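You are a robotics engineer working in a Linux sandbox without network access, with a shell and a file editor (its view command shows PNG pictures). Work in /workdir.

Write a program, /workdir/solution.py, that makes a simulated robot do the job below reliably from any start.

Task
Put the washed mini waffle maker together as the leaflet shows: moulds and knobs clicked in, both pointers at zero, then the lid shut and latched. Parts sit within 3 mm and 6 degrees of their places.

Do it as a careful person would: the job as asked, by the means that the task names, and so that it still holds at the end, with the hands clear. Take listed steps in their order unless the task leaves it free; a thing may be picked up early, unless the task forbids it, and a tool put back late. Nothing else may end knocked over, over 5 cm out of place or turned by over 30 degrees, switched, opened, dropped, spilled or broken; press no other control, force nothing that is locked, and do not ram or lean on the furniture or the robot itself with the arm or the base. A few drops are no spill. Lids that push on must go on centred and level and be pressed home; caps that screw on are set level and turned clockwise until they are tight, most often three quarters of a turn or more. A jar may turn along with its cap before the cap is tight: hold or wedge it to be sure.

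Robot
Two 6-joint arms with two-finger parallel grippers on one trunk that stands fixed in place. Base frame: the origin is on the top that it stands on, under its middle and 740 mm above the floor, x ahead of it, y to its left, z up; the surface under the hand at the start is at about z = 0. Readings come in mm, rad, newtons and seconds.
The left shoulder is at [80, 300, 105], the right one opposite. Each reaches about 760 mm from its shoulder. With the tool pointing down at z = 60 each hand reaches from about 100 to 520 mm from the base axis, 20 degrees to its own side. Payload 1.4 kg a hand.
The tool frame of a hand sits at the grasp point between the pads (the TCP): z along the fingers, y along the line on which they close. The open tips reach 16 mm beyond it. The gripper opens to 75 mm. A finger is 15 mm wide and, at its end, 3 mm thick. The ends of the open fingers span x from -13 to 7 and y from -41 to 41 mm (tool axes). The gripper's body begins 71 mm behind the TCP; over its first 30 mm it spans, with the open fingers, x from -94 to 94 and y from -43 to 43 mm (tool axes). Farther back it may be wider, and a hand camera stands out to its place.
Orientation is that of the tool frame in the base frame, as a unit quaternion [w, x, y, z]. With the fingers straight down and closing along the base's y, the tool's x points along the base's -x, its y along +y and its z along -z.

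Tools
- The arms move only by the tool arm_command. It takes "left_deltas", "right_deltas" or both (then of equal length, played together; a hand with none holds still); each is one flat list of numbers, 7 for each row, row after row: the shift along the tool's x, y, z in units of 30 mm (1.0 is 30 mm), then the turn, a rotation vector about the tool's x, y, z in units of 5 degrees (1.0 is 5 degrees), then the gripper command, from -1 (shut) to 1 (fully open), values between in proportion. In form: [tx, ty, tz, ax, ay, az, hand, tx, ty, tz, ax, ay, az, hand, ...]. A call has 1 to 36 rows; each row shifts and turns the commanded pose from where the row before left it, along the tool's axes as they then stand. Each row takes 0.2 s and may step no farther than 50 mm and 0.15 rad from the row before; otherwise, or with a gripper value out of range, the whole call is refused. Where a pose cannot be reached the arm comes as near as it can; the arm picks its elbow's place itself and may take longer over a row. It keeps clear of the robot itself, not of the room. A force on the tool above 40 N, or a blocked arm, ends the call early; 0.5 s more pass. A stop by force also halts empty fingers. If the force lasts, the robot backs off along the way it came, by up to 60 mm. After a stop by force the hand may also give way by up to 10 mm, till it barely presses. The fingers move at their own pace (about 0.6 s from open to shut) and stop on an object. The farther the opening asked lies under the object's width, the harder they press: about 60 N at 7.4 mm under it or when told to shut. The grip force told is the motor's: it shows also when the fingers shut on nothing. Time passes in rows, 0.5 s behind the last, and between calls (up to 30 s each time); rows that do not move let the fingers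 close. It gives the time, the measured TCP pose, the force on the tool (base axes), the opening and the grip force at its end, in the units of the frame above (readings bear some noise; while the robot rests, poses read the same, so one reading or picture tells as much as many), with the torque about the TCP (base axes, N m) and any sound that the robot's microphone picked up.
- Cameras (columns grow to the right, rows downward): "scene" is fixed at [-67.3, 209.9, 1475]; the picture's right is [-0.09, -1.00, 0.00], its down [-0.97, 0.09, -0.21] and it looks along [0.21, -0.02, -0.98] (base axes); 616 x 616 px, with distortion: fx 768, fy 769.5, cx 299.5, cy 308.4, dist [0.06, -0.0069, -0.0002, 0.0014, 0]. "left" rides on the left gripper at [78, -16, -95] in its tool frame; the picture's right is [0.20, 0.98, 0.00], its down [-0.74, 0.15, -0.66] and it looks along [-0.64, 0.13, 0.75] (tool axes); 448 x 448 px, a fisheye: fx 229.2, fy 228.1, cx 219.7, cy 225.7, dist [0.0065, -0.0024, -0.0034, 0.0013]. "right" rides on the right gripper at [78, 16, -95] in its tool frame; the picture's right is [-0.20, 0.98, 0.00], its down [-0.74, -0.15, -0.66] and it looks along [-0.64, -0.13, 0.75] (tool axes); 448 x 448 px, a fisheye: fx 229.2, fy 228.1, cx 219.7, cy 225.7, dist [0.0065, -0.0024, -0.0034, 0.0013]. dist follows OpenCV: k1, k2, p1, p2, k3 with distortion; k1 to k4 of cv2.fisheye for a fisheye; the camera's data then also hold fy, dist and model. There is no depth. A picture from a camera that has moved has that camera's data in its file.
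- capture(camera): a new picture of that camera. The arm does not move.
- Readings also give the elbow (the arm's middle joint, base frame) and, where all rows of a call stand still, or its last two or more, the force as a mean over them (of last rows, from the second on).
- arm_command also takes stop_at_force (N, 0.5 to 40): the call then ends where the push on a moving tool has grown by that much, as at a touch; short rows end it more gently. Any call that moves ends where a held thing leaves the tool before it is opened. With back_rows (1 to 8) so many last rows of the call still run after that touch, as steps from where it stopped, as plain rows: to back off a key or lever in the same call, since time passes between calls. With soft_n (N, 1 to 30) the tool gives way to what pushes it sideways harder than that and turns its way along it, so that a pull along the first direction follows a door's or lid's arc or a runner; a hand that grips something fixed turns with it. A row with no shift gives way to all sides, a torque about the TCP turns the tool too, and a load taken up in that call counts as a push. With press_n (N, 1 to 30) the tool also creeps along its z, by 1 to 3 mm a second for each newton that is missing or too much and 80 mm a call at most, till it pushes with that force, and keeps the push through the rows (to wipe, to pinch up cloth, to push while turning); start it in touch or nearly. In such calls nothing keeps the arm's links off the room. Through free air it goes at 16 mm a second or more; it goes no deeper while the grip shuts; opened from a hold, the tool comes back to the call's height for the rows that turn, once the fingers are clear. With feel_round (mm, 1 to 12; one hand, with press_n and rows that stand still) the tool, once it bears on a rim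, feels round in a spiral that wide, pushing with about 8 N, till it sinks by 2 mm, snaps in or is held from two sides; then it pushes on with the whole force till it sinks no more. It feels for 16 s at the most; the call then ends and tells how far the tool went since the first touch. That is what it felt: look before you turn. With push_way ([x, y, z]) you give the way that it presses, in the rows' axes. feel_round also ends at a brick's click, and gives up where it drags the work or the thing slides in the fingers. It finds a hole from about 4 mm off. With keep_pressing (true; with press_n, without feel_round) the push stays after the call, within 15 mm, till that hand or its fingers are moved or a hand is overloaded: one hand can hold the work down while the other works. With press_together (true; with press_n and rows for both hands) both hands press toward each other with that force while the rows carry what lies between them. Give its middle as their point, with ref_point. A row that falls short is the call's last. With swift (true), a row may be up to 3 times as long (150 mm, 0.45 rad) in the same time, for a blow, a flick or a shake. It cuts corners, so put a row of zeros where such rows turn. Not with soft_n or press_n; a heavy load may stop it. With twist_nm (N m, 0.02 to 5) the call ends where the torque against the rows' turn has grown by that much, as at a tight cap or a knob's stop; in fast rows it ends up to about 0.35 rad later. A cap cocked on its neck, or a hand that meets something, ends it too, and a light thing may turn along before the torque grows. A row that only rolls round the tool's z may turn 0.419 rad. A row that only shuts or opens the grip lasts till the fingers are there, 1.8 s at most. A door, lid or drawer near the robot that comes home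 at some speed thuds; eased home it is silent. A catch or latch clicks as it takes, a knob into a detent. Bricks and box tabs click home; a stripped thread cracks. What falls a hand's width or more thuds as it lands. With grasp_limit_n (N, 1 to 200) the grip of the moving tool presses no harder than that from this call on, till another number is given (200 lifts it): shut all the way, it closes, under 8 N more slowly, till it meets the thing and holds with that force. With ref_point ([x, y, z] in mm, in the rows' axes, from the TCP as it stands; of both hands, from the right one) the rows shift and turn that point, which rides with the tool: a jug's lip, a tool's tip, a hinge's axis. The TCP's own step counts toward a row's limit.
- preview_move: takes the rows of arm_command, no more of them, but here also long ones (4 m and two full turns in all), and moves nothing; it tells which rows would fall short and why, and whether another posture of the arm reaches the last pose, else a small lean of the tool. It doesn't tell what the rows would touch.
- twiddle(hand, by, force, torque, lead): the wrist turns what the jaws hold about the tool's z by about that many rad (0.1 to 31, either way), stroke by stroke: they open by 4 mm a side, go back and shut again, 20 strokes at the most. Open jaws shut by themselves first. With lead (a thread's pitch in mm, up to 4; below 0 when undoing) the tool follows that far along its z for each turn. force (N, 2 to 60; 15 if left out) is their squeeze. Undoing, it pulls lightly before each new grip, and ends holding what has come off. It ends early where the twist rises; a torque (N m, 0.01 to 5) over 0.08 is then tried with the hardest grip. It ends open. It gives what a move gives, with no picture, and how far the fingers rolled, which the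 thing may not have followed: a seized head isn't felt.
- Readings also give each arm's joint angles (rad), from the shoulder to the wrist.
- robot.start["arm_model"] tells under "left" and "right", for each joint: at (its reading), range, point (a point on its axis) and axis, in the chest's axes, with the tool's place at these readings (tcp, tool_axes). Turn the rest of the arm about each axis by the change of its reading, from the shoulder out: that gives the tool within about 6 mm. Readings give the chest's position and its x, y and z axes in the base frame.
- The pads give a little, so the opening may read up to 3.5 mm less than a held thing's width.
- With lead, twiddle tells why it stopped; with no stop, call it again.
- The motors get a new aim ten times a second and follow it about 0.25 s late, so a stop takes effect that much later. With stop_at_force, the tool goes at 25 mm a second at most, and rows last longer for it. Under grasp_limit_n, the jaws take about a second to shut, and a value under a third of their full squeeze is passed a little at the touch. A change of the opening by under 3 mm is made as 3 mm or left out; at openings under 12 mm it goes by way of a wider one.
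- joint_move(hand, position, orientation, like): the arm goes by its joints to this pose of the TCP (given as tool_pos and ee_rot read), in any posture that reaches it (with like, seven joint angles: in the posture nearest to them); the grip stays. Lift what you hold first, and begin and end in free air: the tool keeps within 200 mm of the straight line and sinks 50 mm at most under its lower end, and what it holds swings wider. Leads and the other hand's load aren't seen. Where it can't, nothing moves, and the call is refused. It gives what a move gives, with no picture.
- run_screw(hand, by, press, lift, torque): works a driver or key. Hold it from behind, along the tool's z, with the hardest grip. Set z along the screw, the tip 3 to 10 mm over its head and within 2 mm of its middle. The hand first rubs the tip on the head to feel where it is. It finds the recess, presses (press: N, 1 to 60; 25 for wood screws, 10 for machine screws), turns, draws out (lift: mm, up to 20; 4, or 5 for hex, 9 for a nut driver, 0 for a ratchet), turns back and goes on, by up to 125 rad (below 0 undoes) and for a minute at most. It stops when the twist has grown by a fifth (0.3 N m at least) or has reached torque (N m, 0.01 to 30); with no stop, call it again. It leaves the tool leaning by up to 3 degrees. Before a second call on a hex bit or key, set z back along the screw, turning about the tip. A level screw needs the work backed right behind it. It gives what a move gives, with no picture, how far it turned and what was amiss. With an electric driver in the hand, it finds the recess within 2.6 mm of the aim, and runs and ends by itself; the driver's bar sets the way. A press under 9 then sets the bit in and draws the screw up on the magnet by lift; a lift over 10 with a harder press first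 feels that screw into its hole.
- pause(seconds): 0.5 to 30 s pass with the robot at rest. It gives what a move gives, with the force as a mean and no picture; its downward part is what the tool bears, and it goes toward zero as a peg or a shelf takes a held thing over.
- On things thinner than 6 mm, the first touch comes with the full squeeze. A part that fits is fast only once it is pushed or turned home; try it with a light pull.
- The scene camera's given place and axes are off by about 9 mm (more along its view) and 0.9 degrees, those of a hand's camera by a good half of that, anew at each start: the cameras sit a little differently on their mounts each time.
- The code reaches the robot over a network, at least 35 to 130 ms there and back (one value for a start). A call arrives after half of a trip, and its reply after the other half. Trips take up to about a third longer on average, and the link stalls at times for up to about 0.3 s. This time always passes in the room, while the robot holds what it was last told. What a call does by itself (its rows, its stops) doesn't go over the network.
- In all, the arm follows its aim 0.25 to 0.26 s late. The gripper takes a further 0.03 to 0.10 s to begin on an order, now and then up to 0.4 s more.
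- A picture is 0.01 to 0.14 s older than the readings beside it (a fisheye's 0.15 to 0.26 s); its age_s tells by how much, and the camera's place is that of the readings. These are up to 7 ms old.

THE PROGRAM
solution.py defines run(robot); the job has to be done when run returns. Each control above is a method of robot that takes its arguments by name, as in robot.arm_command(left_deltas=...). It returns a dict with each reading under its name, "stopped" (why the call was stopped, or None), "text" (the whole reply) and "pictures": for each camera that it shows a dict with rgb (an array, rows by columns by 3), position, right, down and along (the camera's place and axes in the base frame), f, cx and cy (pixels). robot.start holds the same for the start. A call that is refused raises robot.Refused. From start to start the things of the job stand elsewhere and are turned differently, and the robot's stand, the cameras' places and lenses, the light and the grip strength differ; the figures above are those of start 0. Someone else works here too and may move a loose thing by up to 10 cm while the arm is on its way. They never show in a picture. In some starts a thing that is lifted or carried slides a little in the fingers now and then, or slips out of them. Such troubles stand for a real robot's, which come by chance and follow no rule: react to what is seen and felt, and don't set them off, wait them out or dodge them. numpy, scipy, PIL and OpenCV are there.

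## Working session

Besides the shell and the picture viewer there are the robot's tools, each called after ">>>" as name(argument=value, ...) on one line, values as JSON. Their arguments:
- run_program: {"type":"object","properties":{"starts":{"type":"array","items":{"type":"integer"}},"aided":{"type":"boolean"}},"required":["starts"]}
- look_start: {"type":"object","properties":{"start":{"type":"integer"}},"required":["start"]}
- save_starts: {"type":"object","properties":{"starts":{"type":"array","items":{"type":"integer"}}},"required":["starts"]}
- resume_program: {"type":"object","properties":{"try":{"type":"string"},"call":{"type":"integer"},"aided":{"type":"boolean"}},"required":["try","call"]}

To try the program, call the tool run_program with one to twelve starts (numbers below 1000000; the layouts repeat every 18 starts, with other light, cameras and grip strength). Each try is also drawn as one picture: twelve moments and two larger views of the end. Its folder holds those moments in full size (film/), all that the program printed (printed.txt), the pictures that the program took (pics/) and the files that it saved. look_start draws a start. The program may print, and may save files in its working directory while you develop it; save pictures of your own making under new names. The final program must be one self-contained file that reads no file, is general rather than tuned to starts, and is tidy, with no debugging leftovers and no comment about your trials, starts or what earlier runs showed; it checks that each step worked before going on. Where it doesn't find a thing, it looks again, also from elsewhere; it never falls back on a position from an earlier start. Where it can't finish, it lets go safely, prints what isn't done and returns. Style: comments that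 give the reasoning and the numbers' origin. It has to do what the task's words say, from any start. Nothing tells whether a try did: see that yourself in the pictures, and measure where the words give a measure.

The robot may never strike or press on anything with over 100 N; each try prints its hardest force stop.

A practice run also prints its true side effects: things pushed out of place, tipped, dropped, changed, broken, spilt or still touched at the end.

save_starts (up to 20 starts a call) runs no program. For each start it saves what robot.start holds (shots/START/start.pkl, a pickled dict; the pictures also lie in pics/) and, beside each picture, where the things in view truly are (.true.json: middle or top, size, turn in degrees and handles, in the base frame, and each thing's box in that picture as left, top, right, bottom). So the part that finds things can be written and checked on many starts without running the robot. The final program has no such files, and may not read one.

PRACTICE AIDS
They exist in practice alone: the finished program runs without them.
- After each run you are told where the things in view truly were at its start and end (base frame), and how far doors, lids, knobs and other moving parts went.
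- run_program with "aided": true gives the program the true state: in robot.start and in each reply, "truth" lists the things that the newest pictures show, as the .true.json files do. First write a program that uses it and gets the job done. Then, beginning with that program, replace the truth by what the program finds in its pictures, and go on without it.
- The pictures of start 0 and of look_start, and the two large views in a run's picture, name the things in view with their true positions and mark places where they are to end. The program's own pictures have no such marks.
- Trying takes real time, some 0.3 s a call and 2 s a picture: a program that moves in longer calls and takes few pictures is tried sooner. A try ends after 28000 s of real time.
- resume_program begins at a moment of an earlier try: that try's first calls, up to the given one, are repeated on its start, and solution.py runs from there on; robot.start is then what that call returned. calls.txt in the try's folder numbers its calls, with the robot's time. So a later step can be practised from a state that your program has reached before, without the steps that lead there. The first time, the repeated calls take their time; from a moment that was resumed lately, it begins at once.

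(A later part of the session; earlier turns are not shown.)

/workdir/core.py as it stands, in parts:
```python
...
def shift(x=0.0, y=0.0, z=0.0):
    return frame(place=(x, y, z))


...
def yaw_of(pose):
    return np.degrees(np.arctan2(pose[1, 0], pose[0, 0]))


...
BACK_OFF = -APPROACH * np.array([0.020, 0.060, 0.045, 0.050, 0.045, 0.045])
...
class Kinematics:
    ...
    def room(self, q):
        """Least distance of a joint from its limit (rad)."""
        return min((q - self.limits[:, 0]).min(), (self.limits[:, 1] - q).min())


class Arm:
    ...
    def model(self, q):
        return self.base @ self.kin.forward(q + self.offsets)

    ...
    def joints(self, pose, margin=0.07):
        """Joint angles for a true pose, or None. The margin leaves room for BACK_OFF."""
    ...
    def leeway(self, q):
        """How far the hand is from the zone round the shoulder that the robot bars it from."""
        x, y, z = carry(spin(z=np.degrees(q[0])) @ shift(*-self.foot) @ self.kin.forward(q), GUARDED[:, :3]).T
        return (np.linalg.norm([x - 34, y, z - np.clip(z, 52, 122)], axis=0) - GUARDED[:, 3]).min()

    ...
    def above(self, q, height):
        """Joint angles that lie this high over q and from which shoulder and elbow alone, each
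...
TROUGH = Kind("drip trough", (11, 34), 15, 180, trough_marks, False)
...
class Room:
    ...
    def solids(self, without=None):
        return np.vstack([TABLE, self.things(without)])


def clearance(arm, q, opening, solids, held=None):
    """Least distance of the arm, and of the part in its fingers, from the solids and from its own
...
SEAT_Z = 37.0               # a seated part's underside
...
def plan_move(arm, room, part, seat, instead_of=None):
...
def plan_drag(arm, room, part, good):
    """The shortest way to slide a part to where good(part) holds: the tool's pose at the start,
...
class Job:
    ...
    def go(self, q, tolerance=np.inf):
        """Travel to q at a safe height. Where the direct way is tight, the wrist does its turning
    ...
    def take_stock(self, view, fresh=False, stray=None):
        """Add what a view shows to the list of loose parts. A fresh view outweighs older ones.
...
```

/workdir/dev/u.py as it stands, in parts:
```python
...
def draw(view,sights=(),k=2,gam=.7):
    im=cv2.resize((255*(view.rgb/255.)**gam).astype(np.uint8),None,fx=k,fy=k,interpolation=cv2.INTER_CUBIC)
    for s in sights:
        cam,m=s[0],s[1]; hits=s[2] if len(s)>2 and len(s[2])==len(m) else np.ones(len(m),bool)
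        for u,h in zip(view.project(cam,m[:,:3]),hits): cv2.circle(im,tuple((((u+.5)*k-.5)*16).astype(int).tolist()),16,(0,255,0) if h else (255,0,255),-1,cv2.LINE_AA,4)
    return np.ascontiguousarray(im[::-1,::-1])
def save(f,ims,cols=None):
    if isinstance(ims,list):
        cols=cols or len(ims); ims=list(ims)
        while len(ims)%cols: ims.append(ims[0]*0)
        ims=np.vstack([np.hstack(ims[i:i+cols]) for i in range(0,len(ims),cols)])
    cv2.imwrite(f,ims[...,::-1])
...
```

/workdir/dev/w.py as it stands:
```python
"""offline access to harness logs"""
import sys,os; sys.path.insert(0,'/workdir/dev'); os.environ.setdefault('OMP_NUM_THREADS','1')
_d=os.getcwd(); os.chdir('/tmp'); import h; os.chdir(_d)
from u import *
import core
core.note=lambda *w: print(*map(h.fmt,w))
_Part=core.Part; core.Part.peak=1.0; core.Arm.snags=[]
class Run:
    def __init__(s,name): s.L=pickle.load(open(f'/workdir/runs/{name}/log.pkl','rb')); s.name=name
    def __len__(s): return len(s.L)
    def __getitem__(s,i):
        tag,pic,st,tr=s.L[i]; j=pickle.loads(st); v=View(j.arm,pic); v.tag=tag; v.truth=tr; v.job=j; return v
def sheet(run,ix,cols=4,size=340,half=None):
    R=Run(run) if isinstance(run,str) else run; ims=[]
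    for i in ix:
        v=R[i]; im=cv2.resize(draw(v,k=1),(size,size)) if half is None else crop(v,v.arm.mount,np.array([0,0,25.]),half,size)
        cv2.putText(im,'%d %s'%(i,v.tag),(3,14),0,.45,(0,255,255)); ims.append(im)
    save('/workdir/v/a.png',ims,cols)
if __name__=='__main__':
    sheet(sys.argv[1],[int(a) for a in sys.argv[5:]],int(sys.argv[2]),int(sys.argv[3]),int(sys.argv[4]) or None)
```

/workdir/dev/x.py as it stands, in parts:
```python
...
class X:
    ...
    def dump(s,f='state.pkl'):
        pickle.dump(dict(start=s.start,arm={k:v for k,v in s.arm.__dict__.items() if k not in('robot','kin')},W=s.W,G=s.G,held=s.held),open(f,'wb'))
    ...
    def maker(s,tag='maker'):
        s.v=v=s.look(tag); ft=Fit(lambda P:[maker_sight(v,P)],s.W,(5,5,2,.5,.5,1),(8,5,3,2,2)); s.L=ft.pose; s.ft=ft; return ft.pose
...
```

```bash
cd /workdir/dev && cat > t90.py <<'E'
from w import *
np.set_printoptions(precision=2,suppress=True,linewidth=200)
R=Run('041_start96')
v=R[56]; j=v.job; arm=j.arm; room=j.room
print('q',arm.q, arm.pose[:3,3], 'limits',arm.kin.limits.T)
found=j.take_stock(v,fresh=True)
part=[p for p in room.loose if p.kind is TROUGH][0]; print(part.pose[:3,3],yaw_of(part.pose))
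seat=shift(-84,0,SEAT_Z)
drag=plan_drag(arm,room,part,lambda there: plan_move(arm,room,there,seat,part).grip is not None)
pose,opening,pinch,way=drag; print(pose,opening,pinch,way)
q=arm.joints(pose,0.03); print('goal q',q,arm.leeway(q))
arm.opening=opening
def settle(q,tol,path):
    back=q+BACK_OFF
    for i,p in enumerate(path+[back,q]): print(i,p,arm.model(p)[:3,3],'lee %.0f clr %.0f'%(arm.leeway(p),clearance(arm,p,opening,room.solids())))
arm.settle=settle
j.go(arm.above(q,22),2)
pickle.dump((j,part,drag),open('/tmp/j96.pkl','wb')) if 0 else 0
E
python t90.py; grep -A12 "^ *29[12] " ../runs/041_start96/calls.txt | head -5; ls ../runs/041_start96 ../runs/041_start96/film
```

```text
q [-0.27  0.    2.12  1.23  1.55  0.1 ] [209.02 340.25  67.92] limits [[-2.58 -1.54  0.42 -1.54  0.03 -2.06]
 [ 3.02  2.06  3.05  1.54  3.11  2.06]]
[134.6  317.62  -0.13] 2.173610949442509
[[ -0.72  -0.68  -0.1  155.4 ]
 [ -0.69   0.72   0.03 316.76]
 [  0.05   0.09  -0.99  21.25]
 [  0.     0.     0.     1.  ]] 60 False [43.77 10.47  0.  ]
goal q [-0.29 -0.38  2.56  1.01  1.61  0.57] 10.047039408741227
0 [-0.27  0.05  2.05  1.26  1.55  0.1 ] [222.69 343.96  75.  ] lee 60 clr 37
1 [-0.27  0.04  2.    1.32  1.55  0.1 ] [224.16 344.36  90.  ] lee 69 clr 52
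2 [-0.27  0.03  1.95  1.38  1.55  0.1 ] [224.16 344.36 105.  ] lee 78 clr 67
3 [-0.27 -0.06  1.98  1.37  1.55  0.11] [216.63 342.   111.75] lee 72 clr 69
4 [-0.27 -0.15  2.02  1.37  1.55  0.12] [208.88 339.57 117.35] lee 65 clr 62
5 [-0.27 -0.24  2.06  1.36  1.55  0.13] [201.06 337.11 121.79] lee 59 clr 56
6 [-0.27 -0.33  2.09  1.35  1.55  0.14] [193.27 334.66 125.09] lee 53 clr 50
7 [-0.28 -0.42  2.13  1.34  1.55  0.15] [185.64 332.24 127.28] lee 47 clr 44
8 [-0.28 -0.51  2.17  1.33  1.55  0.15] [178.28 329.89 128.41] lee 42 clr 39
9 [-0.28 -0.6   2.2   1.32  1.55  0.16] [171.31 327.64 128.53] lee 34 clr 31
10 [-0.28 -0.69  2.24  1.31  1.55  0.17] [164.84 325.53 127.69] lee 26 clr 23
11 [-0.28 -0.78  2.27  1.3   1.55  0.18] [158.95 323.58 125.99] lee 19 clr 16
12 [-0.28 -0.87  2.31  1.29  1.56  0.19] [153.73 321.81 123.5 ] lee 12 clr 9
13 [-0.28 -0.96  2.35  1.28  1.56  0.2 ] [149.28 320.26 120.32] lee 5 clr 2
14 [-0.28 -1.04  2.38  1.27  1.56  0.21] [145.65 318.94 116.55] lee -0 clr -3
15 [-0.28 -1.13  2.42  1.27  1.56  0.22] [142.9  317.88 112.31] lee -5 clr -8
16 [-0.28 -1.22  2.46  1.26  1.56  0.23] [141.08 317.08 107.7 ] lee -9 clr -12
17 [-0.27 -1.29  2.49  1.23  1.57  0.25] [144.42 317.44 105.  ] lee -7 clr -10
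18 [-0.23 -1.32  2.52  1.17  1.59  0.29] [154.28 319.2  105.  ] lee 1 clr -10
19 [-0.19 -1.36  2.55  1.11  1.62  0.32] [165.12 321.23 105.  ] lee 0 clr -19
20 [-0.17 -1.38  2.59  1.04  1.65  0.34] [176.69 323.49 105.  ] lee -4 clr -23
21 [-0.16 -1.41  2.63  0.97  1.66  0.35] [188.71 325.97 105.  ] lee -6 clr -21
22 [-0.15 -1.44  2.67  0.89  1.67  0.36] [200.92 328.63 105.  ] lee -5 clr -16
23 [-0.16 -1.46  2.72  0.8   1.67  0.36] [213.01 331.44 105.  ] lee -0 clr -8
24 [-0.16 -1.49  2.77  0.72  1.67  0.36] [224.73 334.31 105.  ] lee 6 clr 3
25 [-0.26 -2.88  3.02  1.17  1.56  0.31] [226.38 335.19 105.  ] lee -6 clr -66
26 [-0.27 -2.86  3.02  1.17  1.56  0.32] [226.26 335.73 105.  ] lee -5 clr -65
27 [-0.28 -2.84  3.02  1.16  1.56  0.33] [226.14 336.28 105.  ] lee -4 clr -64
28 [-0.28 -2.83  3.02  1.15  1.56  0.34] [226.02 336.83 105.  ] lee -4 clr -62
29 [-0.29 -2.81  3.02  1.14  1.56  0.35] [225.9  337.36 105.  ] lee -3 clr -61
30 [-0.29 -2.8   3.02  1.13  1.56  0.35] [225.78 337.86 105.  ] lee -3 clr -60
31 [-0.3  -2.78  3.02  1.12  1.56  0.36] [225.68 338.33 105.  ] lee -2 clr -58
32 [-0.3  -2.8   3.04  1.11  1.56  0.37] [230.46 339.86 105.03] lee 1 clr -60
33 [-0.3  -2.84  3.08  1.1   1.56  0.38] [239.21 342.36 105.01] lee 6 clr -63
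34 [-0.3  -2.88  3.11  1.09  1.56  0.39] [248.04 344.9  105.  ] lee 12 clr -66
35 [-0.3  -2.93  3.15  1.08  1.56  0.4 ] [256.91 347.46 106.98] lee 18 clr -69
36 [-0.3  -3.02  3.19  1.07  1.56  0.41] [265.37 349.86 117.62] lee 25 clr -73
37 [-0.3  -3.1   3.22  1.06  1.56  0.42] [273.22 352.07 129.54] lee 32 clr -76
38 [-0.3  -3.19  3.26  1.06  1.56  0.43] [280.32 354.06 142.71] lee 40 clr -77
39 [-0.3  -3.28  3.29  1.05  1.56  0.44] [286.54 355.78 157.08] lee 48 clr -76
40 [-0.31 -3.37  3.33  1.04  1.56  0.45] [291.75 357.19 172.57] lee 56 clr -73
41 [-0.31 -3.46  3.37  1.03  1.56  0.46] [295.83 358.24 189.1 ] lee 64 clr -69
42 [-0.31 -3.55  3.4   1.02  1.56  0.46] [298.66 358.9  206.59] lee 73 clr -63
43 [-0.31 -3.64  3.44  1.01  1.56  0.47] [300.13 359.13 224.91] lee 82 clr -55
44 [-0.31 -3.73  3.48  1.    1.56  0.48] [300.13 358.88 243.95] lee 91 clr -46
45 [-0.31 -3.82  3.51  0.99  1.56  0.49] [298.59 358.14 263.57] lee 100 clr -35
46 [-0.31 -3.91  3.55  0.98  1.56  0.5 ] [295.42 356.88 283.64] lee 109 clr -25
47 [-0.31 -4.    3.59  0.97  1.56  0.51] [290.55 355.05 303.99] lee 118 clr -21
48 [-0.31 -4.09  3.62  0.96  1.56  0.52] [283.93 352.65 324.48] lee 128 clr -9
49 [-0.31 -4.18  3.66  0.96  1.56  0.53] [275.52 349.66 344.94] lee 137 clr 4
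50 [-0.31 -4.18  3.66  0.96  1.56  0.53] [275.52 349.66 344.94] lee 137 clr 4
51 [-0.29 -4.12  3.61  1.01  1.61  0.57] [280.79 352.71 325.17] lee 127 clr -7
291 660.6 s arm_command
292 666.5 s arm_command
293 667.3 s joint_move
294 668.6 s arm_command
295 669.4 s joint_move
../runs/041_start96:
calls.txt
film
film.png
log.pkl
notes.txt
pics
printed.txt
s109.pkl
s135.pkl
s160.pkl
s188.pkl
s212.pkl
s265.pkl
s288.pkl
s31.pkl
s59.pkl
s81.pkl
solution.py

../runs/041_start96/film:
00_0s.png
01_30s.png
02_74s.png
03_130s.png
04_162s.png
05_211s.png
06_278s.png
07_349s.png
08_442s.png
09_545s.png
10_742s.png
11_893s.png
```

View /workdir/runs/041_start96/film.png

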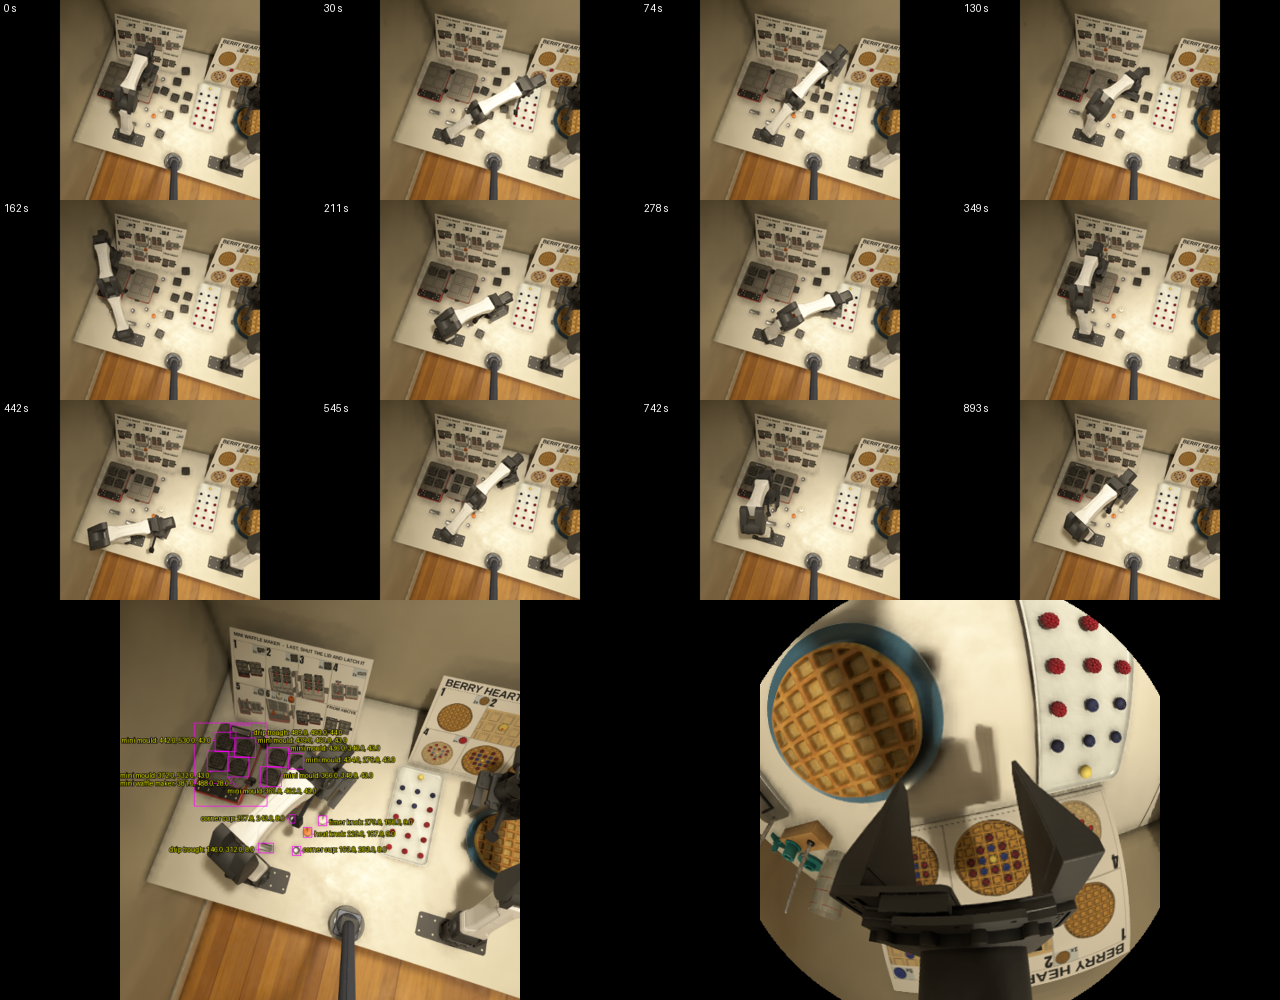

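```bash
cd /workdir && grep -E "hold|drag|TROUBLE|from|refit|gripped|left |STOP|TEXT" runs/041_start93/notes.txt | cut -c1-170 | awk 'NR<400' | grep -B4 -A1 TROUBLE | head -90
```

```text
230 p42   gripped 52.90 [-1.   0.2  4.3  0.2  0.1  0. ]
279 p60 drag [-100.6   55.7    0. ]
279 p60 hold mould [593.4   4.4] 0 [ 14.3 -34.1  44.1]
282 p61   refit 0.71 95 [ 0.4 -0.3  0.3 -0.  -0.1  0. ]
286 p61 TROUBLE the fingers met something over the mould
292 p62 drag [-100.6   55.7    0. ]
292 p62 hold mould [593.8   4.2] 0 [  0.2 -39.9  87.4]
296 p63   refit 0.82 111 [-1.1 -0.4 -1.2 -0.  -0.  -0.4]
300 p63 TROUBLE the fingers met something over the mould
307 p64 drag [-100.5   55.9    0. ]
--
464 p96   gripped 24.80 [ 0.4 -0.3  1.7 -0.   0.2  0.2]
480 p100 drag [ -3.7 -39.8   0. ]
480 p100 hold corner cup [364.2 187. ] 0 [ 0.  -0.  50.4]
482 p101   refit 0.85 11 [ 1.6 -1.1  0.4 -0.   0.  -0. ]
486 p101 TROUBLE the fingers met something over the corner cup
497 p103 corner cup [84.  57.8] from [236.4 140.6] cost 18.77 pitch 20.00
500 p104   refit 0.58 14 [ 7.2 15.1 -0.9  0.   0.   0. ]
502 p105   refit 0.50 12 [ 1.6 -0.8 -0.   0.   0.   0. ]
505 p105   gripped 0.00 [ 0.9 -0.9  1.3  0.2 -0.1 -0. ]
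505 p105 TROUBLE the fingers closed to 0.0 mm on the corner cup
511 p106 drag [ -4.  -39.8   0. ]
511 p106 hold corner cup [364.3 184.9] 0 [ 0.   0.  20.7]
513 p107   refit 0.87 13 [ 1.9  0.1  0.1 -0.   0.  -0. ]
517 p107 TROUBLE the fingers met something over the corner cup
526 p108 drag [ -3.8 -39.8   0. ]
526 p108 hold corner cup [365.8 185.7] 36 [ 0.   0.  35.5]
528 p109   refit 0.69 11 [-0.7 -0.5  0.  -0.  -0.  -0. ]
530 p109 TROUBLE the fingers met something over the corner cup
545 p113 drag [ -4.  -39.8   0. ]
545 p113 hold corner cup [364.5 184.8] 60 [ 0.   0.  35.7]
547 p114   refit 0.82 14 [ 1.   0.9  0.6 -0.  -0.  -0. ]
549 p114 TROUBLE the fingers met something over the corner cup
557 p115 drag [ -3.8 -39.8   0. ]
557 p115 hold corner cup [365.6 185.7] 36 [0.  0.  5.5]
559 p116   refit 0.78 14 [ 1.5  1.1 -0.3  0.   0.   0. ]
564 p116 TROUBLE the fingers met something over the corner cup
573 p117 drag [ -3.8 -39.8   0. ]
--
578 p118   left 40.00 12.51 [-5.4  2.7  0.4]
579 p118   left 19.34 2.14 [-6.1  5.7  3.9]
580 p118   left 6.18 1.81 [-4.2  7.   4.6]
581 p118   left 0.62 1.91 [-5.7  7.2  4.9]
631 p139 TROUBLE the left hand stays 27 mm from its aim
```

```bash
cd /workdir && grep -E "TROUBLE" -B14 runs/041_start92/notes.txt | cut -c1-150 | head -34;  echo; grep -E "TROUBLE" -B22 runs/041_start95/notes.txt | cut -c1-150 | head -60
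```

```text
481 p97   refit 0.72 29 [ 0.6  0.3 -0.1 -0.  -0.  -1.9]
486 p97   gripped 25.30 [-2.2  0.9  0.1  0.  -0.2 -0.1]
488 p98   held 0.78 21 2 [ 0.3  0.6 -0.7  0.1  0.1 -0.8]
488 p98   maker 0.46 223 [ 1.1  1.1 -2.2  0.2  0.  -0. ] [0.7 0.4 0.4]
492 p100   held 0.74 20 2 [ 0.3  0.6 -0.5  0.  -0.1 -0.7]
492 p100   maker 0.45 214 [ 1.9 -0.5 -2.3  0.3  0.1 -0.1] [0.7 0.4 0.5]
496 p102   held 0.74 20 2 [ 0.3  0.6 -0.6  0.   0.  -0.5]
496 p102   maker 0.44 210 [ 2.  -0.6 -2.5  0.2  0.  -0.2] [0.7 0.4 0.4]
500 p104   held 0.78 21 2 [ 0.2  0.6 -0.4 -0.   0.  -0.5]
500 p104   maker 0.45 217 [ 2.6 -0.9 -1.8  0.1 -0.1 -0.4] [0.7 0.4 0.4]
504 p106   held 0.78 21 2 [ 0.2  0.6 -0.5 -0.   0.1 -0.7]
504 p106   maker 0.45 211 [ 2.2 -0.6 -2.4  0.3  0.  -0.2] [0.7 0.4 0.5]
508 p108   held 0.78 21 2 [ 0.2  0.6 -0.4 -0.1 -0.  -0.5]
508 p108   maker 0.47 224 [ 2.6 -0.5 -2.7  0.2  0.1 -0.2] [0.7 0.4 0.4]
511 p109 TROUBLE the heat knob does not come to rest over its seat
--
527 p111   refit 0.75 30 [ 1.5 -0.9  0.1  0.  -0.  -0.1]
530 p111   gripped 25.20 [-0.2 -0.5  2.1  0.2  0.1  0.3]
532 p112   held 0.68 19 2 [ 0.3  0.6 -0.5 -0.2 -0.4  0.4]
532 p112   maker 0.42 210 [ 2.5 -0.7 -2.4  0.2 -0.  -0.4] [0.7 0.4 0.4]
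536 p114   held 0.68 19 2 [ 0.4  0.6 -1.  -0.1 -0.  -0.1]
536 p114   maker 0.46 225 [ 2.2 -1.1 -2.5  0.1 -0.  -0.3] [0.7 0.4 0.4]
540 p116   held 0.68 19 2 [ 0.3  0.6 -0.5 -0.2 -0.4  0.3]
540 p116   maker 0.45 219 [ 2.   0.3 -2.1  0.2 -0.1 -0.2] [0.6 0.4 0.4]
544 p118   held 0.71 20 2 [ 0.4  0.6 -1.  -0.1 -0.   0.1]
544 p118   maker 0.46 226 [ 2.3 -0.9 -2.6  0.2  0.  -0.4] [0.7 0.4 0.4]
548 p120   held 0.75 21 2 [ 0.4  0.6 -0.9 -0.1  0.   0.1]
548 p120   maker 0.44 219 [ 2.3 -0.7 -2.7  0.2 -0.  -0.3] [0.7 0.4 0.4]
552 p122   held 0.68 19 2 [ 0.4  0.6 -0.7 -0.1 -0.3  0.1]
552 p122   maker 0.46 228 [ 2.3 -0.8 -2.7  0.2 -0.  -0.4] [0.6 0.4 0.4]
555 p123 TROUBLE the heat knob does not come to rest over its seat
--
570 p125   refit 0.82 33 [ 0.5  0.3 -0.1 -0.  -0.  -1.8]
573 p125   gripped 25.20 [ 0.1  0.5 -0.   0.3 -0.1 -0.1]

449 p81   held 1.00 14 4 [-0.2  0.2 -0.4  0.1  1.4 -0.1]
449 p81   maker 0.71 430 [-0.4  0.1 -0.1 -0.1 -0.2 -0.1] [0.2 0.1 0.1]
451 p81   down [-0.8  0.1  1.2  0.2  0.3  0.3]
456 p82   maker 0.69 448 [-0.3  0.5  0.2 -0.2 -0.3  0.2] [0.2 0.1 0.1]
456 p82   lie 1.00 0.95 0.48 [-1.2  0.   2. ]
456 p82   TRUE lie [0. 0. 0.] [306.0, 338.0, 44.0] tilt 0 yaw -123.00 [-92.0]
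456 p82 STATE corner cup t 966.60
458 p83 corner cup [-84.   57.8] from [202.2 211.6] cost 20.02 pitch 5.00
461 p84   refit 0.83 20 [-1.9 -1.5  1.6 -0.  -0.1 -0. ]
464 p84   gripped 24.80 [-0.9  1.1  0.9  0.  -0.1  0.1]
467 p85   held 0.71 10 4 [-0.   0.2  1.5  0.1  0.9 -0. ]
467 p85   maker 0.68 394 [ 0.7  1.  -0.3  0.2 -0.3 -0.2] [0.3 0.3 0.3]
469 p86   held 0.93 13 4 [-0.2  0.3  1.3  0.1  1.7  0. ]
469 p86   maker 0.68 371 [ 0.1 -0.3 -0.3  0.2 -0.2 -0. ] [0.3 0.2 0.2]
472 p86   down [-2.3 -0.2  4.7  0.1  0.7  0.2]
478 p87   maker 0.71 432 [-0.1  0.1  0.6  0.1 -0.5  0.1] [0.3 0.2 0.3]
478 p87   lie 1.00 0.36 0.67 [3.2 0.  2. ]
480 p88   maker 0.83 263 [-2.5 -0.9 -1.2  0.1  0.1 -0. ] [0.5 0.3 0.4]
480 p88   lie 1.00 0.71 0.97 [1.9 1.1 2. ]
482 p89   maker 0.80 402 [-0.2  0.9 -0.8  0.1  0.1  0.2] [0.2 0.2 0.2]
482 p89   lie 1.00 0.11 0.67 [2.2 0.  2. ]
482 p89   TRUE lie [3.2 0.  2. ] [310.0, 453.0, 46.0] tilt 12 yaw -132.00 [-92.0]
482 p89 TROUBLE the corner cup does not sit right
487 p90   hint corner cup 0.80 8 1.39
489 p91 drag [-19.2 -35.1   0. ]
489 p91 hold corner cup [407.5 109.2] 0 [-2.9  5.2 -1.2]
492 p92   refit 0.75 3 [-1.   1.7 -0.  -0.  -0.   0. ]
492 p92 TROUBLE the corner cup is not seen under the hand
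498 p93   hint corner cup 0.89 8 0.98
500 p94 drag [-19.2 -35.1   0. ]
500 p94 hold corner cup [407.5 109.2] 0 [-2.9  5.2 -1.2]
502 p95   refit 0.80 4 [-1.9  2.9 -0.  -0.   0.   0. ]
502 p95 TROUBLE the corner cup is not seen under the hand
508 p96   hint corner cup 0.80 8 1.11
510 p97 drag [-19.2 -35.1   0. ]
510 p97 hold corner cup [407.5 109.2] 0 [-2.9  5.2 -1.2]
512 p98   refit 1.00 3 [-0.3  2.2 -0.  -0.   0.   0. ]
512 p98 TROUBLE the corner cup is not seen under the hand
518 p99   hint corner cup 0.80 8 1.90
520 p100 drag [-19.2 -35.1   0. ]
520 p100 hold corner cup [407.5 109.2] 0 [-2.9  5.2 -1.2]
522 p101   refit 0.57 4 [-9.5 -1.3 -0.2  0.  -0.  -0. ]
522 p101 TROUBLE the corner cup is not seen under the hand
528 p102   hint corner cup 0.80 8 1.77
530 p103 drag [-19.2 -35.1   0. ]
530 p103 hold corner cup [407.5 109.2] 0 [-2.9  5.2 -1.2]
532 p104   refit 0.67 2 [-0.9  2.3 -0.  -0.  -0.   0. ]
532 p104 TROUBLE the corner cup is not seen under the hand
538 p105   hint corner cup 0.89 8 0.88
540 p106 drag [-19.2 -35.1   0. ]
540 p106 hold corner cup [407.5 109.2] 0 [-2.9  5.2 -1.2]
542 p107   refit 0.75 3 [-2.   1.9 -0.  -0.  -0.   0. ]
542 p107 TROUBLE the corner cup is not seen under the hand
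```

```bash
cd /workdir && cat src/40_maker.py | head -100; sed -n '/^class Fit/,$p' src/30_vision.py | head -90
```

```text
# --------------------------------------------------------------------------- the maker
# Its frame: origin on the table under the middle of the base's four mould seats, x away from the
# panel, y away from the lid. The sizes were measured from pictures of it.

FLOOR = 37.0                # height of the plates, on which the parts sit
RIM = 3.0                   # height of the rims round the seats
LID_SEATS = shift(0.5, -183.3, -0.8)
HINGE = shift(0, -91.7, 51)
LATCH = shift(-116.5, 0, 46.5)      # the hinge of the latch's flap, which lies open toward -x
HINGE_BLOCKS = solid(np.eye(4), (-90, 98), (-105, -78), (20, 56))
LEAN = 28.0                 # the leaflets' lean from upright
CORNERS = [(1, 1), (1, -1), (-1, 1), (-1, -1)]


def seat_marks():
    """The walls of the seats' rims, which show as dark lines."""
    z = FLOOR + RIM / 2
    mould = np.vstack([rectangle(27.35, 27.35, z, -1, LINE), rectangle(30.05, 30.05, z, 1, LINE)])
    cup = np.vstack([circle(13.4, z, -1, LINE, 14), circle(15.9, z, 1, LINE, 14)])
    trough = np.vstack([rectangle(11.35, 34.45, z, -1, LINE), rectangle(14.0, 37.05, z, 1, LINE)])
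    return np.vstack([moved(shift(35 * x, 35 * y), mould) for x, y in CORNERS] +
                     [moved(LID_SEATS @ shift(35 * x, 35 * y), mould) for x, y in CORNERS] +
                     [moved(shift(84 * x, 57.8 * y), cup) for x, y in CORNERS] +
                     [moved(shift(84 * x), trough) for x in (1, -1)])


SEAT_MARKS = seat_marks()


def maker_sight(view, pose, seated=(), held=None):
    """The marks of the open maker that a view should show: the rims, and the tops of the seated parts."""
    local = inv(pose) @ view.camera
    eye = local[:3, 3]
    solids = [HINGE_BLOCKS] + ([held.solid(inv(pose) @ view.arm.model(view.q), 2)] if held else [])
    parts = [part.solid(grow=1) for part in seated]
    # A wall shows as a line only if it is about half a pixel wide or more.
    wide = facing(SEAT_MARKS, eye) * RIM * view.focal[0] / np.linalg.norm(SEAT_MARKS[:, :3] - eye, axis=1)
    groups = [(SEAT_MARKS[wide > 0.55], parts)]
    for i, part in enumerate(seated):
        marks = part.kind.marks(carry(inv(part.pose), eye))
        groups.append((moved(part.pose, marks[marks[:, 2] > 5]), parts[:i] + parts[i + 1:]))
    marks = np.vstack([marks[~hidden(np.array(solids + others), eye, marks[:, :3])] for marks, others in groups])
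    return view, view.camera, marks[view.shows(local, marks[:, :3])]


def plan_view(view, camera, centre, half, z, step):
    """Pixels of the points of a level square grid; rows run along x, columns along y."""
    offsets = np.arange(-half, half + step / 2, step)
    x, y = np.meshgrid(centre[0] + offsets, centre[1] + offsets, indexing="ij")
    points = np.stack([x, y, np.full_like(x, z)], -1)
    return points, view.project(camera, points)


def search_maker(view, seated=(), held=None):
    """Find the maker anywhere in a view: match the pattern of its rims, seen from above, then fit."""
    step, half = 2.0, 380
    points, pixels = plan_view(view, view.camera, view.arm.model(view.q)[:2, 3], half, FLOOR, step)
    log = np.log(view.gray + 10)
    lines = np.clip(cv2.morphologyEx(cv2.GaussianBlur(log, (0, 0), 0.7), cv2.MORPH_BLACKHAT, np.ones((5, 5))), 0, 0.25)
    seen = view.shows(view.camera, points)
    plan = view.sample(cv2.GaussianBlur(lines, (0, 0), 0.7), pixels, cv2.INTER_LINEAR) * seen
    weight = cv2.GaussianBlur(seen.astype(np.float32), (0, 0), 6) + 1e-3
    plan = cv2.GaussianBlur((plan - cv2.GaussianBlur(plan, (0, 0), 6) / weight) * seen, (0, 0), 1.5)
    middle, size, guesses = shift(y=-88), 100, []
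    for yaw in range(-30, 31, 3):
        for scale in (0.93, 1.0, 1.07):     # the camera's height is not yet known well
            cells = np.round(carry(spin(z=yaw) @ inv(middle), SEAT_MARKS[:, :3]) * scale / step).astype(int) + size
            pattern = np.zeros((2 * size + 1,) * 2, np.float32)
            np.add.at(pattern, (cells[:, 0], cells[:, 1]), 1)
            score = cv2.matchTemplate(plan, pattern, cv2.TM_CCORR)
            i, j = np.unravel_index(score.argmax(), score.shape)
            eye = view.camera[:3, 3]
            x, y, z = eye + (points[i + size, j + size] - eye) / scale
            guesses.append((score[i, j], flat(x, y, yaw, z - FLOOR) @ inv(middle)))
    guesses.sort(key=lambda guess: -guess[0])
    fits = [Fit(lambda pose: [maker_sight(view, pose, seated, held)], guess, (20, 20, 20, 5, 5, 5),
                (10, 6, 4, 3, 2, 2))
            for _, guess in guesses[:12]]
    return max(fits, key=lambda fit: fit.count)


def calibrate_arm(arm, sightings):
    """Joint offsets, lean of the base and the maker's place from (joint angles, camera pose in the
    maker's frame) pairs. The maker stands level on the table, which fixes heights and tilts."""
    foot = shift(*arm.foot)
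    # Spread of the unknowns: six joints and two leans (rad), the base's height (mm).
    spread = np.array([0.01, 0.03, 0.03, 0.03, 0.03, 0.08, 0.015, 0.015, 3.0])

    def misses(values):
        arm.offsets = values[:6]
        arm.base = foot @ from_six(np.r_[0, 0, values[8], values[6:8], 0]) @ inv(foot)
        maker = flat(*values[9:])
        errors = [to_six(inv(maker @ camera @ inv(arm.mount)) @ arm.model(q)) for q, camera in sightings]
        return np.r_[(np.array(errors) / [0.7, 0.7, 0.7, 0.004, 0.004, 0.004]).ravel(), values[:9] / spread]

    q, camera = sightings[0]
    first = arm.model(q) @ arm.mount @ inv(camera)
    best = least_squares(misses, np.r_[np.zeros(9), first[:2, 3], yaw_of(first)], loss="soft_l1",
                         x_scale=np.r_[spread, 5, 5, 1])
class Fit:
    """A thing's pose after fitting its marks to one or more views.

    sights(pose) lists (view, camera, marks in the thing's own frame). The pose may leave the prior
    by about spread (mm and degrees, in the thing's axes). The search narrows by reaches.
    """

    def __init__(self, sights, prior, spread, reaches, start=None, faint=0.04):
        stiffness = 1 / np.r_[spread[:3], np.radians(spread[3:])] ** 2
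        nudges = [from_six(six) for six in np.diag([0.1, 0.1, 0.1, 0.001, 0.001, 0.001])]
        self.pose = prior if start is None else start
        self.share, self.count, self.error = 0.0, 0, np.full(6, np.inf)
        for reach in reaches:
            rows, used = [], sights(self.pose)
            for view, camera, marks in used:
                if len(marks):
                    local = inv(self.pose) @ camera
                    found, across, contrast = view.find_edges(local, marks, reach)
                    misses = [((view.project(inv(nudge) @ local, marks[:, :3]) - found) * across).sum(1)
                              for nudge in [np.eye(4)] + nudges]
                    rows.append(np.column_stack([contrast] + misses))
            if not rows:
                return
            rows = np.vstack(rows)
            trust, miss = np.minimum(rows[:, 0] / faint, 1), rows[:, 1]
            slopes = (rows[:, 2:] - miss[:, None]) / [0.1, 0.1, 0.1, 0.001, 0.001, 0.001]
            off, step = to_six(inv(prior) @ self.pose), np.zeros(6)
            for scale in reach * np.array([0.6, 0.4, 0.3, 0.2, 0.2, 0.2]):
                # Cauchy weights: marks that found the wrong edge soon count for nothing.
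                weight = trust ** 2 / (1 + ((miss + slopes @ step) / scale) ** 2) / (2 * scale) ** 2
                normal = slopes.T @ (slopes * weight[:, None]) + np.diag(stiffness)
                step = -np.linalg.solve(normal, slopes.T @ (weight * miss) + stiffness * off)
            self.pose = self.pose @ from_six(step)
        self.marks = np.vstack([marks for _, _, marks in used])
        self.hits = (np.abs(miss + slopes @ step) < 0.7) & (trust > 0.5)
        self.share, self.count = self.hits.mean(), int(self.hits.sum())
        self.covariance = np.linalg.inv(normal)
        self.error = np.sqrt(np.diag(self.covariance))


def calibrate_mount(arm, views):
    """Where the camera sits on the hand, from the outline of the dark fingers at several openings."""
    mirror = np.eye(4) if arm.hand == "left" else MIRROR
    nominal = MOUNT[arm.hand]
    # The fitted thing is the hand, in a frame at the nominal camera, where the mount's errors arise.
    sights = [(view, np.eye(4), moved(inv(nominal) @ mirror, np.vstack(
        [moved(shift(y=side * view.width / 2), edge(a, b, out, BRIGHTER, 6.0))
         for side, a, b, out, least in FINGER_EDGES if view.width >= least]))) for view in views]
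    fit = Fit(lambda pose: sights, np.eye(4), (6, 6, 6, 0.5, 0.5, 0.5), (25, 15, 8, 4, 3, 2), faint=0.15)
    if fit.share < 0.5:
        raise Trouble("the %s camera does not make out its fingers" % arm.hand)
    arm.mount = nominal @ inv(fit.pose)
    for view in views:
        view._free = None
    return fit
```

```bash
cd /workdir && cat src/50_parts.py
```

```text
# --------------------------------------------------------------------------- the parts
# A part's frame: origin in the middle of its underside, z up. A trough is long in y, and a knob's
# pointer lies along x, so that each part is in place when it has its seat's frame.

MOULD_FOOT = np.vstack([rectangle(26.8, 26.8, 0, 1, BRIGHTER, 6.5, 6)] +
                       [moved(spin(z=turn) @ shift(20.3, 20.3), circle(6.5, 0, 1, BRIGHTER, 8)[:2])
                        for turn in range(0, 360, 90)])
MOULD_TOP = moved(shift(z=14), MOULD_FOOT)
MOULD_HOLLOW = circle(24.8, 14, 1, BRIGHTER, 36)
MOULD_STUDS = np.vstack([moved(shift(x, y), rectangle(2.2, 2.2, 11.9, 1, DARKER, 0.5))
                         for x in (-18, -6, 6, 18) for y in (-18, -6, 6, 18) if abs(x) + abs(y) < 30])
TROUGH_MOUTH, TROUGH_FOOT = rectangle(9.85, 32.95, 15, 1, BRIGHTER, 3, 4), rectangle(10.7, 33.7, 0, 1, BRIGHTER, 4, 4)
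CUP_MOUTH = circle(11.75, 16, 1, BRIGHTER, 24)
KNOB_TOP, KNOB_FOOT = circle(13.15, 17.1, 1, EITHER, 24), circle(13.5, 0, 1, EITHER, 24)
KNOB_POINTER = np.vstack([edge((1.5, 1.45 * s, 18.2), (12, 1.45 * s, 18.2), (0, s, 0), BRIGHTER, 2.5)
                          for s in (1, -1)])


def mould_marks(eye):
    """A mould is darker than what is round it, and its hollow is darker than its top. From afar the
    studs' tops show only against their near sides."""
    top, wall = MOULD_TOP.copy(), facing(MOULD_TOP, eye)
    top[wall > 0, 9] = EITHER
    studs = (facing(MOULD_STUDS, eye) > 0.25) | (np.linalg.norm(eye) < 210)
    return np.vstack([top[(wall < 0) | (wall > 0.2)], MOULD_FOOT[wall > 0.05], MOULD_HOLLOW, MOULD_STUDS[studs]])


def trough_marks(eye):
    """A trough's walls are dull, but its steel floor may mirror the lamp behind the near rim."""
    mouth = TROUGH_MOUTH.copy()
    mouth[facing(mouth, eye) > 0.1, 9] = EITHER
    return np.vstack([mouth, TROUGH_FOOT[facing(TROUGH_FOOT, eye) > 0.25]])


def knob_marks(eye):
    return np.vstack([KNOB_TOP, KNOB_FOOT[facing(KNOB_FOOT, eye) > 0.2], KNOB_POINTER])


class Kind:
    """A kind of part: half its size in plan, its height, the turn after which it looks the same
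    (0 if round), its marks as seen from an eye, and whether it clicks into its seat."""

    def __init__(self, name, half, height, period, marks, clicks):
        self.name, self.half, self.height, self.period = name, np.array(half), height, period
        self.marks, self.clicks = marks, clicks
        self.round = period in (0, 360)
        self.rounding = half[0] if self.round else 3.0
        # The others are of steel 1.1 mm thick, whose rim may mirror something dark and so widen the mouth.
        self.rims = (0.0,) if clicks else (0.0, 1.1)


MOULD = Kind("mould", (27, 27), 14, 90, mould_marks, True)
TROUGH = Kind("drip trough", (11, 34), 15, 180, trough_marks, False)
CUP = Kind("corner cup", (13, 13), 16, 0, lambda eye: CUP_MOUTH, False)
HEAT = Kind("heat knob", (13.5, 13.5), 18, 360, knob_marks, True)
TIMER = Kind("timer knob", (13.5, 13.5), 18, 360, knob_marks, True)
RIM_LINES = {TROUGH: rectangle(10.4, 33.4, 15, 1, LINE, 2, 2), CUP: circle(12.4, 16, 1, LINE, 48)}

SURE = 0.55                 # a part's weight from half its marks at 170 mm, or all at 340 mm


class Part:
    """A part at a pose; its weight says how well it has been seen there, its peak how well at the best."""

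    def __init__(self, kind, pose, weight=0.0):
        self.kind, self.pose, self.weight, self.peak = kind, pose, weight, weight

    @property
    def on_maker(self):
        return self.pose[2, 3] > 20

    def solid(self, base=np.eye(4), grow=0.0):
        x, y = self.kind.half + grow
        return solid(base @ self.pose, (-x, x), (-y, y), (0, self.kind.height + grow), self.kind.rounding + grow)

    def outline(self):
        """Points round its underside."""
        if self.kind.round:
            return carry(self.pose, circle(self.kind.half[0], 0, 1, 0, 12)[:, :3])
        return carry(self.pose, rectangle(*self.kind.half, 0, 1, 0, -1, 7)[:, :3])


def part_sight(view, camera, kind, pose, solids=(), rim=0.0):
    local = inv(pose) @ camera
    marks = kind.marks(local[:3, 3]).copy()
    marks[:, :3] += rim * marks[:, 6:9] * (marks[:, 2:3] > 5)
    return view, camera, marks[view.shows(local, marks[:, :3]) & ~hidden(solids, camera[:3, 3], carry(pose, marks[:, :3]))]


def fit_part(view, kind, guess, solids=(), reaches=(5, 3, 2, 2), sink=1.5):
    """Fit a part that stands level; sink is the doubt (mm) about the height that it stands at."""
    camera = view.camera
    spread = (8, 8, sink, 0.3, 0.3, 10 if kind.period else 0.1)
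    return max((Fit(lambda pose: [part_sight(view, camera, kind, pose, solids, rim)], guess, spread, reaches)
                for rim in kind.rims), key=lambda fit: fit.count)


def lies(kind):
    """The ways in which a steel part may lie, in its seat's frame: first flat in it; then off to a side,
    with one edge up on the rim; and farther off, flat on the rim, which stands 4 mm over the seat's floor."""
    poses = [np.eye(4)]
    for heading in range(0, 360, 30 if kind.round else 90):
        span = 2 * kind.half[int(heading % 180 == 90)]
        ways = [shift(off, 0, 2) @ spin(y=-np.degrees(4.3 / (span - off))) for off in (1.2, 2.2, 3.2)]
        poses += [spin(z=heading) @ way @ spin(z=-heading) for way in ways + [shift(off, 0, 4) for off in (4, 5.5, 7)]]
    return np.array(poses)


def rim_light(view, camera, kind, poses):
    """How well the bright line of a steel part's rim shows where each of the poses has it (-1 to 1),
    and what share of the rim is in view. The picture may be off by a pixel as a whole."""
    ring = moved(poses[0], RIM_LINES[kind])
    seen = view.shows(camera, ring[:, :3])
    if not seen.any():
        return np.zeros(len(poses)), 0.0
    here, ahead = (view.project(camera, ring[seen, :3] + step * ring[seen, 3:6]) for step in (0, 0.1))
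    across = (ahead - here)[:, ::-1] * [-1, 1]
    across *= 1.5 / np.linalg.norm(across, axis=1, keepdims=True)       # pixels: just beside the line
    pixels = view.project(camera, np.array([carry(pose, RIM_LINES[kind][seen, :3]) for pose in poses]))
    light, scores = np.log(view.gray + 10), []
    for jitter in itertools.product(np.linspace(-1, 1, 5), repeat=2):
        left, line, right = (view.sample(light, pixels + jitter + side * across, cv2.INTER_LINEAR) for side in (-1, 0, 1))
        scores.append((np.tanh((line - left) / 0.1) + np.tanh((line - right) / 0.1)).mean(1) / 2)
    return np.max(scores, 0), seen.mean()


def colours(view, camera, pose, points):
    return view.sample(view.rgb, view.project(camera, carry(pose, points))[None], cv2.INTER_LINEAR)[0].astype(float)


def pointer_of(view, camera, pose):
    """Direction of the darkest ray on a knob's top, how much darker it is than the rays 40 degrees to
    its sides, and how rough the rest of the top is (both as logarithms). Glare and the edges of
    shadows are too soft to count as rough."""
    angles = np.arange(0, 360, 5)
    rays = np.array([[r * np.cos(a), r * np.sin(a), 18] for a in np.radians(angles) for r in (4, 6, 8, 10)])
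    light = np.log(colours(view, camera, pose, rays).max(1) + 10).reshape(len(angles), -1)
    dark = np.sort(np.minimum(np.roll(light, 8, 0), np.roll(light, -8, 0)) - light, 1)[:, :3].mean(1)
    rough = np.abs(light - (np.roll(light, 4, 0) + np.roll(light, -4, 0)) / 2)
    best = angles[dark.argmax()]
    return wrap(best), dark.max(), rough[np.abs(wrap(angles - best)) > 60].mean()


def confirm(view, kind, guess, solids):
    """The part that a candidate really is, or None. Colours are taken against the surroundings,
    so that the light and the camera's cast drop out."""
    camera, (x, y), grid = view.camera, kind.half, np.linspace(-0.6, 0.6, 5)
    outer = np.log(colours(view, camera, guess, rectangle(x + 7, y + 7, kind.height / 2, 1, 0, 4, 5)[:, :3]) + 5)

    def tints(points):
        return np.log(colours(view, camera, guess, points) + 5) - np.percentile(outer, 70, axis=0)

    on_table = guess[2, 3] < 10
    if kind is TIMER:
        turn, dark, rough = pointer_of(view, camera, guess)
        if dark < 0.12 or rough > 0.08:
            return None
        # Glare whitens the middle of the top; its edge is over 0.7 redder than blue if orange, under 0.2 if white.
        warmth = np.percentile(tints(circle(11.5, 17.5, 1, 0, 24)[:, :3]) @ [1, 0, -1], 80)
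        kind, guess = HEAT if warmth > 0.4 else TIMER, guess @ spin(z=turn)
    else:
        inner = tints([[a * x, b * y, kind.height] for a in grid for b in grid])
        tint = np.median(inner, 0)
        if abs(tint[0] - tint[2]) > 0.3 or (kind is MOULD and on_table and tint.mean() > -0.5):
            return None
        if kind is CUP and inner.mean(1).std() < 0.15:      # bright steel always shows a glint
            return None
    fit = fit_part(view, kind, guess, solids, sink=1.5 if kind is TROUGH and on_table else 3)
    whole = len(kind.marks(carry(inv(fit.pose), camera[:3, 3])))
    if fit.share < (0.68 if kind is CUP else 0.55) or fit.count < (0.4 if kind.round else 0.45) * whole:
        return None
    if kind is TROUGH:      # any two long edges look like its sides, so both ends have to show
        for side in (1, -1):
            end = fit.marks[side * fit.marks[:, 7] > 0.5]
            if not len(end) or (view.find_edges(inv(fit.pose) @ camera, end, 4)[2] > 0.04).sum() < 3:
                return None
    if kind.period == 360:
        turn, dark, rough = pointer_of(view, camera, fit.pose)
        if abs(turn) > 12 or dark < 0.3 or rough > 0.035:
            return None
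    distance = np.linalg.norm(fit.pose[:3, 3] - camera[:3, 3])
    return Part(kind, flat(*fit.pose[:2, 3], yaw_of(fit.pose), fit.pose[2, 3]), (fit.count / whole * 250 / distance) ** 2)


def find_parts(view, solids, z=0.0):
    """The parts that a view shows upright at height z. Large ones come first, since their details
    resemble small ones."""
    eye, parts, taken = view.camera[:3, 3], [], []
    order = [MOULD, TIMER, TROUGH, CUP]
    for kind, guess, _ in sorted(candidates(view, z), key=lambda found: (order.index(found[0]), -found[2])):
        top = carry(guess, [[0, 0, kind.height]])
        if hidden(np.array(taken), eye, top)[0] or hidden(solids, eye, Part(kind, guess).outline() + [0, 0, 15]).mean() > 0.6:
            continue
        part = confirm(view, kind, guess, solids)
        if part:
            parts.append(part)
            taken.append(part.solid(grow=8))
    return parts


def candidates(view, z=0.0):
    """Places where the edges seen from above resemble a part: (kind, pose, score)."""
    camera, step, fields = view.camera, 1.5, []
    for level in (z, z + 15):       # the parts' feet and their tops
        points, pixels = plan_view(view, camera, camera[:2, 3], 1.7 * (camera[2, 3] - z - 15), level, step)
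        gx, gy = np.gradient(cv2.GaussianBlur(view.sample(np.log(view.gray + 10), pixels, cv2.INTER_LINEAR), (0, 0), 0.7))
        # Every clear edge counts alike, however strong: shadows and glints change contrast a lot.
        fields.append(np.array([gx, gy]) * view.shows(camera, points) / (np.hypot(gx, gy) + 0.025))
    feet, tops = fields
    toward = (camera[:2, 3] - points[..., :2]).astype(np.float32)

    def match(images, marks, values):
        """Mean over the marks of the images times the marks' values, for each place in the plan."""
        cells = np.round(marks[:, :2] / step).astype(int)
        reach, score = np.abs(cells).max(), 0
        for image, weights in zip(images, values):
            pattern = np.zeros((2 * reach + 1,) * 2, np.float32)
            np.add.at(pattern, tuple(cells.T + reach), weights / len(marks))
            score = score + cv2.filter2D(image, -1, pattern)
        return score

    def dark_top(marks):
        return match(tops, marks, marks[:, 6:8].T)

    def any_top(marks):
        """With the edges' angles doubled, it is all one which side is brighter."""
        def doubled(x, y):
            return np.array([x * x - y * y, 2 * x * y]) / (np.hypot(x, y) + 1e-6)
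        return match(doubled(*tops), marks, doubled(*marks[:, 6:8].T))

    def silhouette(marks):
        """The outline of a dull box is its foot on the near sides and its top on the far ones."""
        score = 0
        for normal in np.unique(marks[:, 6:8], axis=0).astype(np.float32):
            side, field = marks[marks[:, 6:8] @ normal > 0.9], np.where(toward @ normal > 0, feet, tops)
            score = score + match([field[0] * normal[0] + field[1] * normal[1]], side, [len(side) / len(marks)])
        return score

    shapes = [(MOULD, 10, np.vstack([rectangle(27, 27, 0, 1, 0, 5, 1.5), circle(24.2, 0, 1, 0, 100)]), dark_top, 0.3),
              (TROUGH, 6, rectangle(10.5, 33.5, 0, 1, 0, 2, 1.5), silhouette, 0.6),
              (CUP, 1, circle(12.1, 0, 1, 0, 100), dark_top, 0.45), (TIMER, 360, circle(13.3, 0, 1, 0, 100), any_top, 0.3)]
    found = []
    for kind, turn, outline, score, least in shapes:
        yaws = range(0, max(kind.period, 1), turn)
        scores = [score(moved(spin(z=yaw), outline)) for yaw in yaws]
        best, which = np.max(scores, 0), np.argmax(scores, 0)
        for i, j in np.argwhere((best > least) & (best == cv2.dilate(best, np.ones((13, 13))))):
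            found.append((kind, flat(*points[i, j, :2], yaws[which[i, j]], z), best[i, j]))
    return found
```

```bash
cd /workdir/dev && python - <<'E'
from w import *
ims=[]
for s,ix in ((93,(100,101,109,118)),(92,(98,)),(95,(91,92)),(93,(119,))):
    R=Run('041_start%d'%s)
    for i in ix:
        v=R[i]; im=cv2.resize(draw(v,k=1),(400,400)); cv2.putText(im,'%d p%d %s'%(s,i,v.tag),(3,14),0,.45,(0,255,255)); ims.append(im)
        T=v.truth; T=T['things'] if isinstance(T,dict) else T
        print(s,i,[(t['centre'],t['tilt']) for t in T if t['name']=='corner cup' and t['centre'][2]<30],[(t['centre'],t['yaw']) for t in T if 'maker' in t['name']],v.job.room.maker[:2,3])
save('/workdir/v/a.png',ims,4)
E
grep -n -A14 "p117 drag" ../runs/041_start93/notes.txt | cut -c1-140; tail -n 8 ../runs/041_start93/notes.txt | cut -c1-140
```

```text
93 100 [([379.0, 189.0, 8.0], 0)] [([390.0, 478.0, 28.0], -93.0)] [406.04 482.96]
93 101 [([379.0, 189.0, 8.0], 0)] [([390.0, 478.0, 28.0], -93.0)] [406.04 482.96]
93 109 [([379.0, 189.0, 8.0], 0)] [([390.0, 478.0, 28.0], -93.0)] [406.04 482.96]
93 118 [([379.0, 189.0, 8.0], 0)] [([390.0, 478.0, 28.0], -93.0)] [406.04 482.96]
92 98 [] [([350.0, 369.0, 28.0], -76.0)] [368.79 382.16]
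95 91 [([412.0, 111.0, 8.0], 0)] [([367.0, 386.0, 28.0], -92.0)] [384.92 393.31]
95 92 [([412.0, 111.0, 8.0], 0)] [([367.0, 386.0, 28.0], -92.0)] [384.92 393.31]
93 119 [([372.0, 142.0, 13.0], 90)] [([390.0, 478.0, 28.0], -93.0)] [406.04 482.96]
248:573 p117 drag [ -3.8 -39.8   0. ]
249-573 p117 hold corner cup [366.1 185.5] 60 [0.  0.  5.5]
250-575 p118   refit 0.89 17 [-1.1 -1.5  0.3 -0.  -0.  -0. ]
251-578 p118   left 40.00 12.51 [-5.4  2.7  0.4]
252-579 p118   left 19.34 2.14 [-6.1  5.7  3.9]
253-580 p118   left 6.18 1.81 [-4.2  7.   4.6]
254-581 p118   left 0.62 1.91 [-5.7  7.2  4.9]
255-588 p119   hint corner cup 0.46 11 3.22
256-590 p120   hint corner cup 0.38 9 3.63
257-593 p121   hint corner cup 0.29 7 1.05
258-631 p139 TROUBLE the left hand stays 27 mm from its aim
578 p118   left 40.00 12.51 [-5.4  2.7  0.4]
579 p118   left 19.34 2.14 [-6.1  5.7  3.9]
580 p118   left 6.18 1.81 [-4.2  7.   4.6]
581 p118   left 0.62 1.91 [-5.7  7.2  4.9]
588 p119   hint corner cup 0.46 11 3.22
590 p120   hint corner cup 0.38 9 3.63
593 p121   hint corner cup 0.29 7 1.05
631 p139 TROUBLE the left hand stays 27 mm from its aim
```

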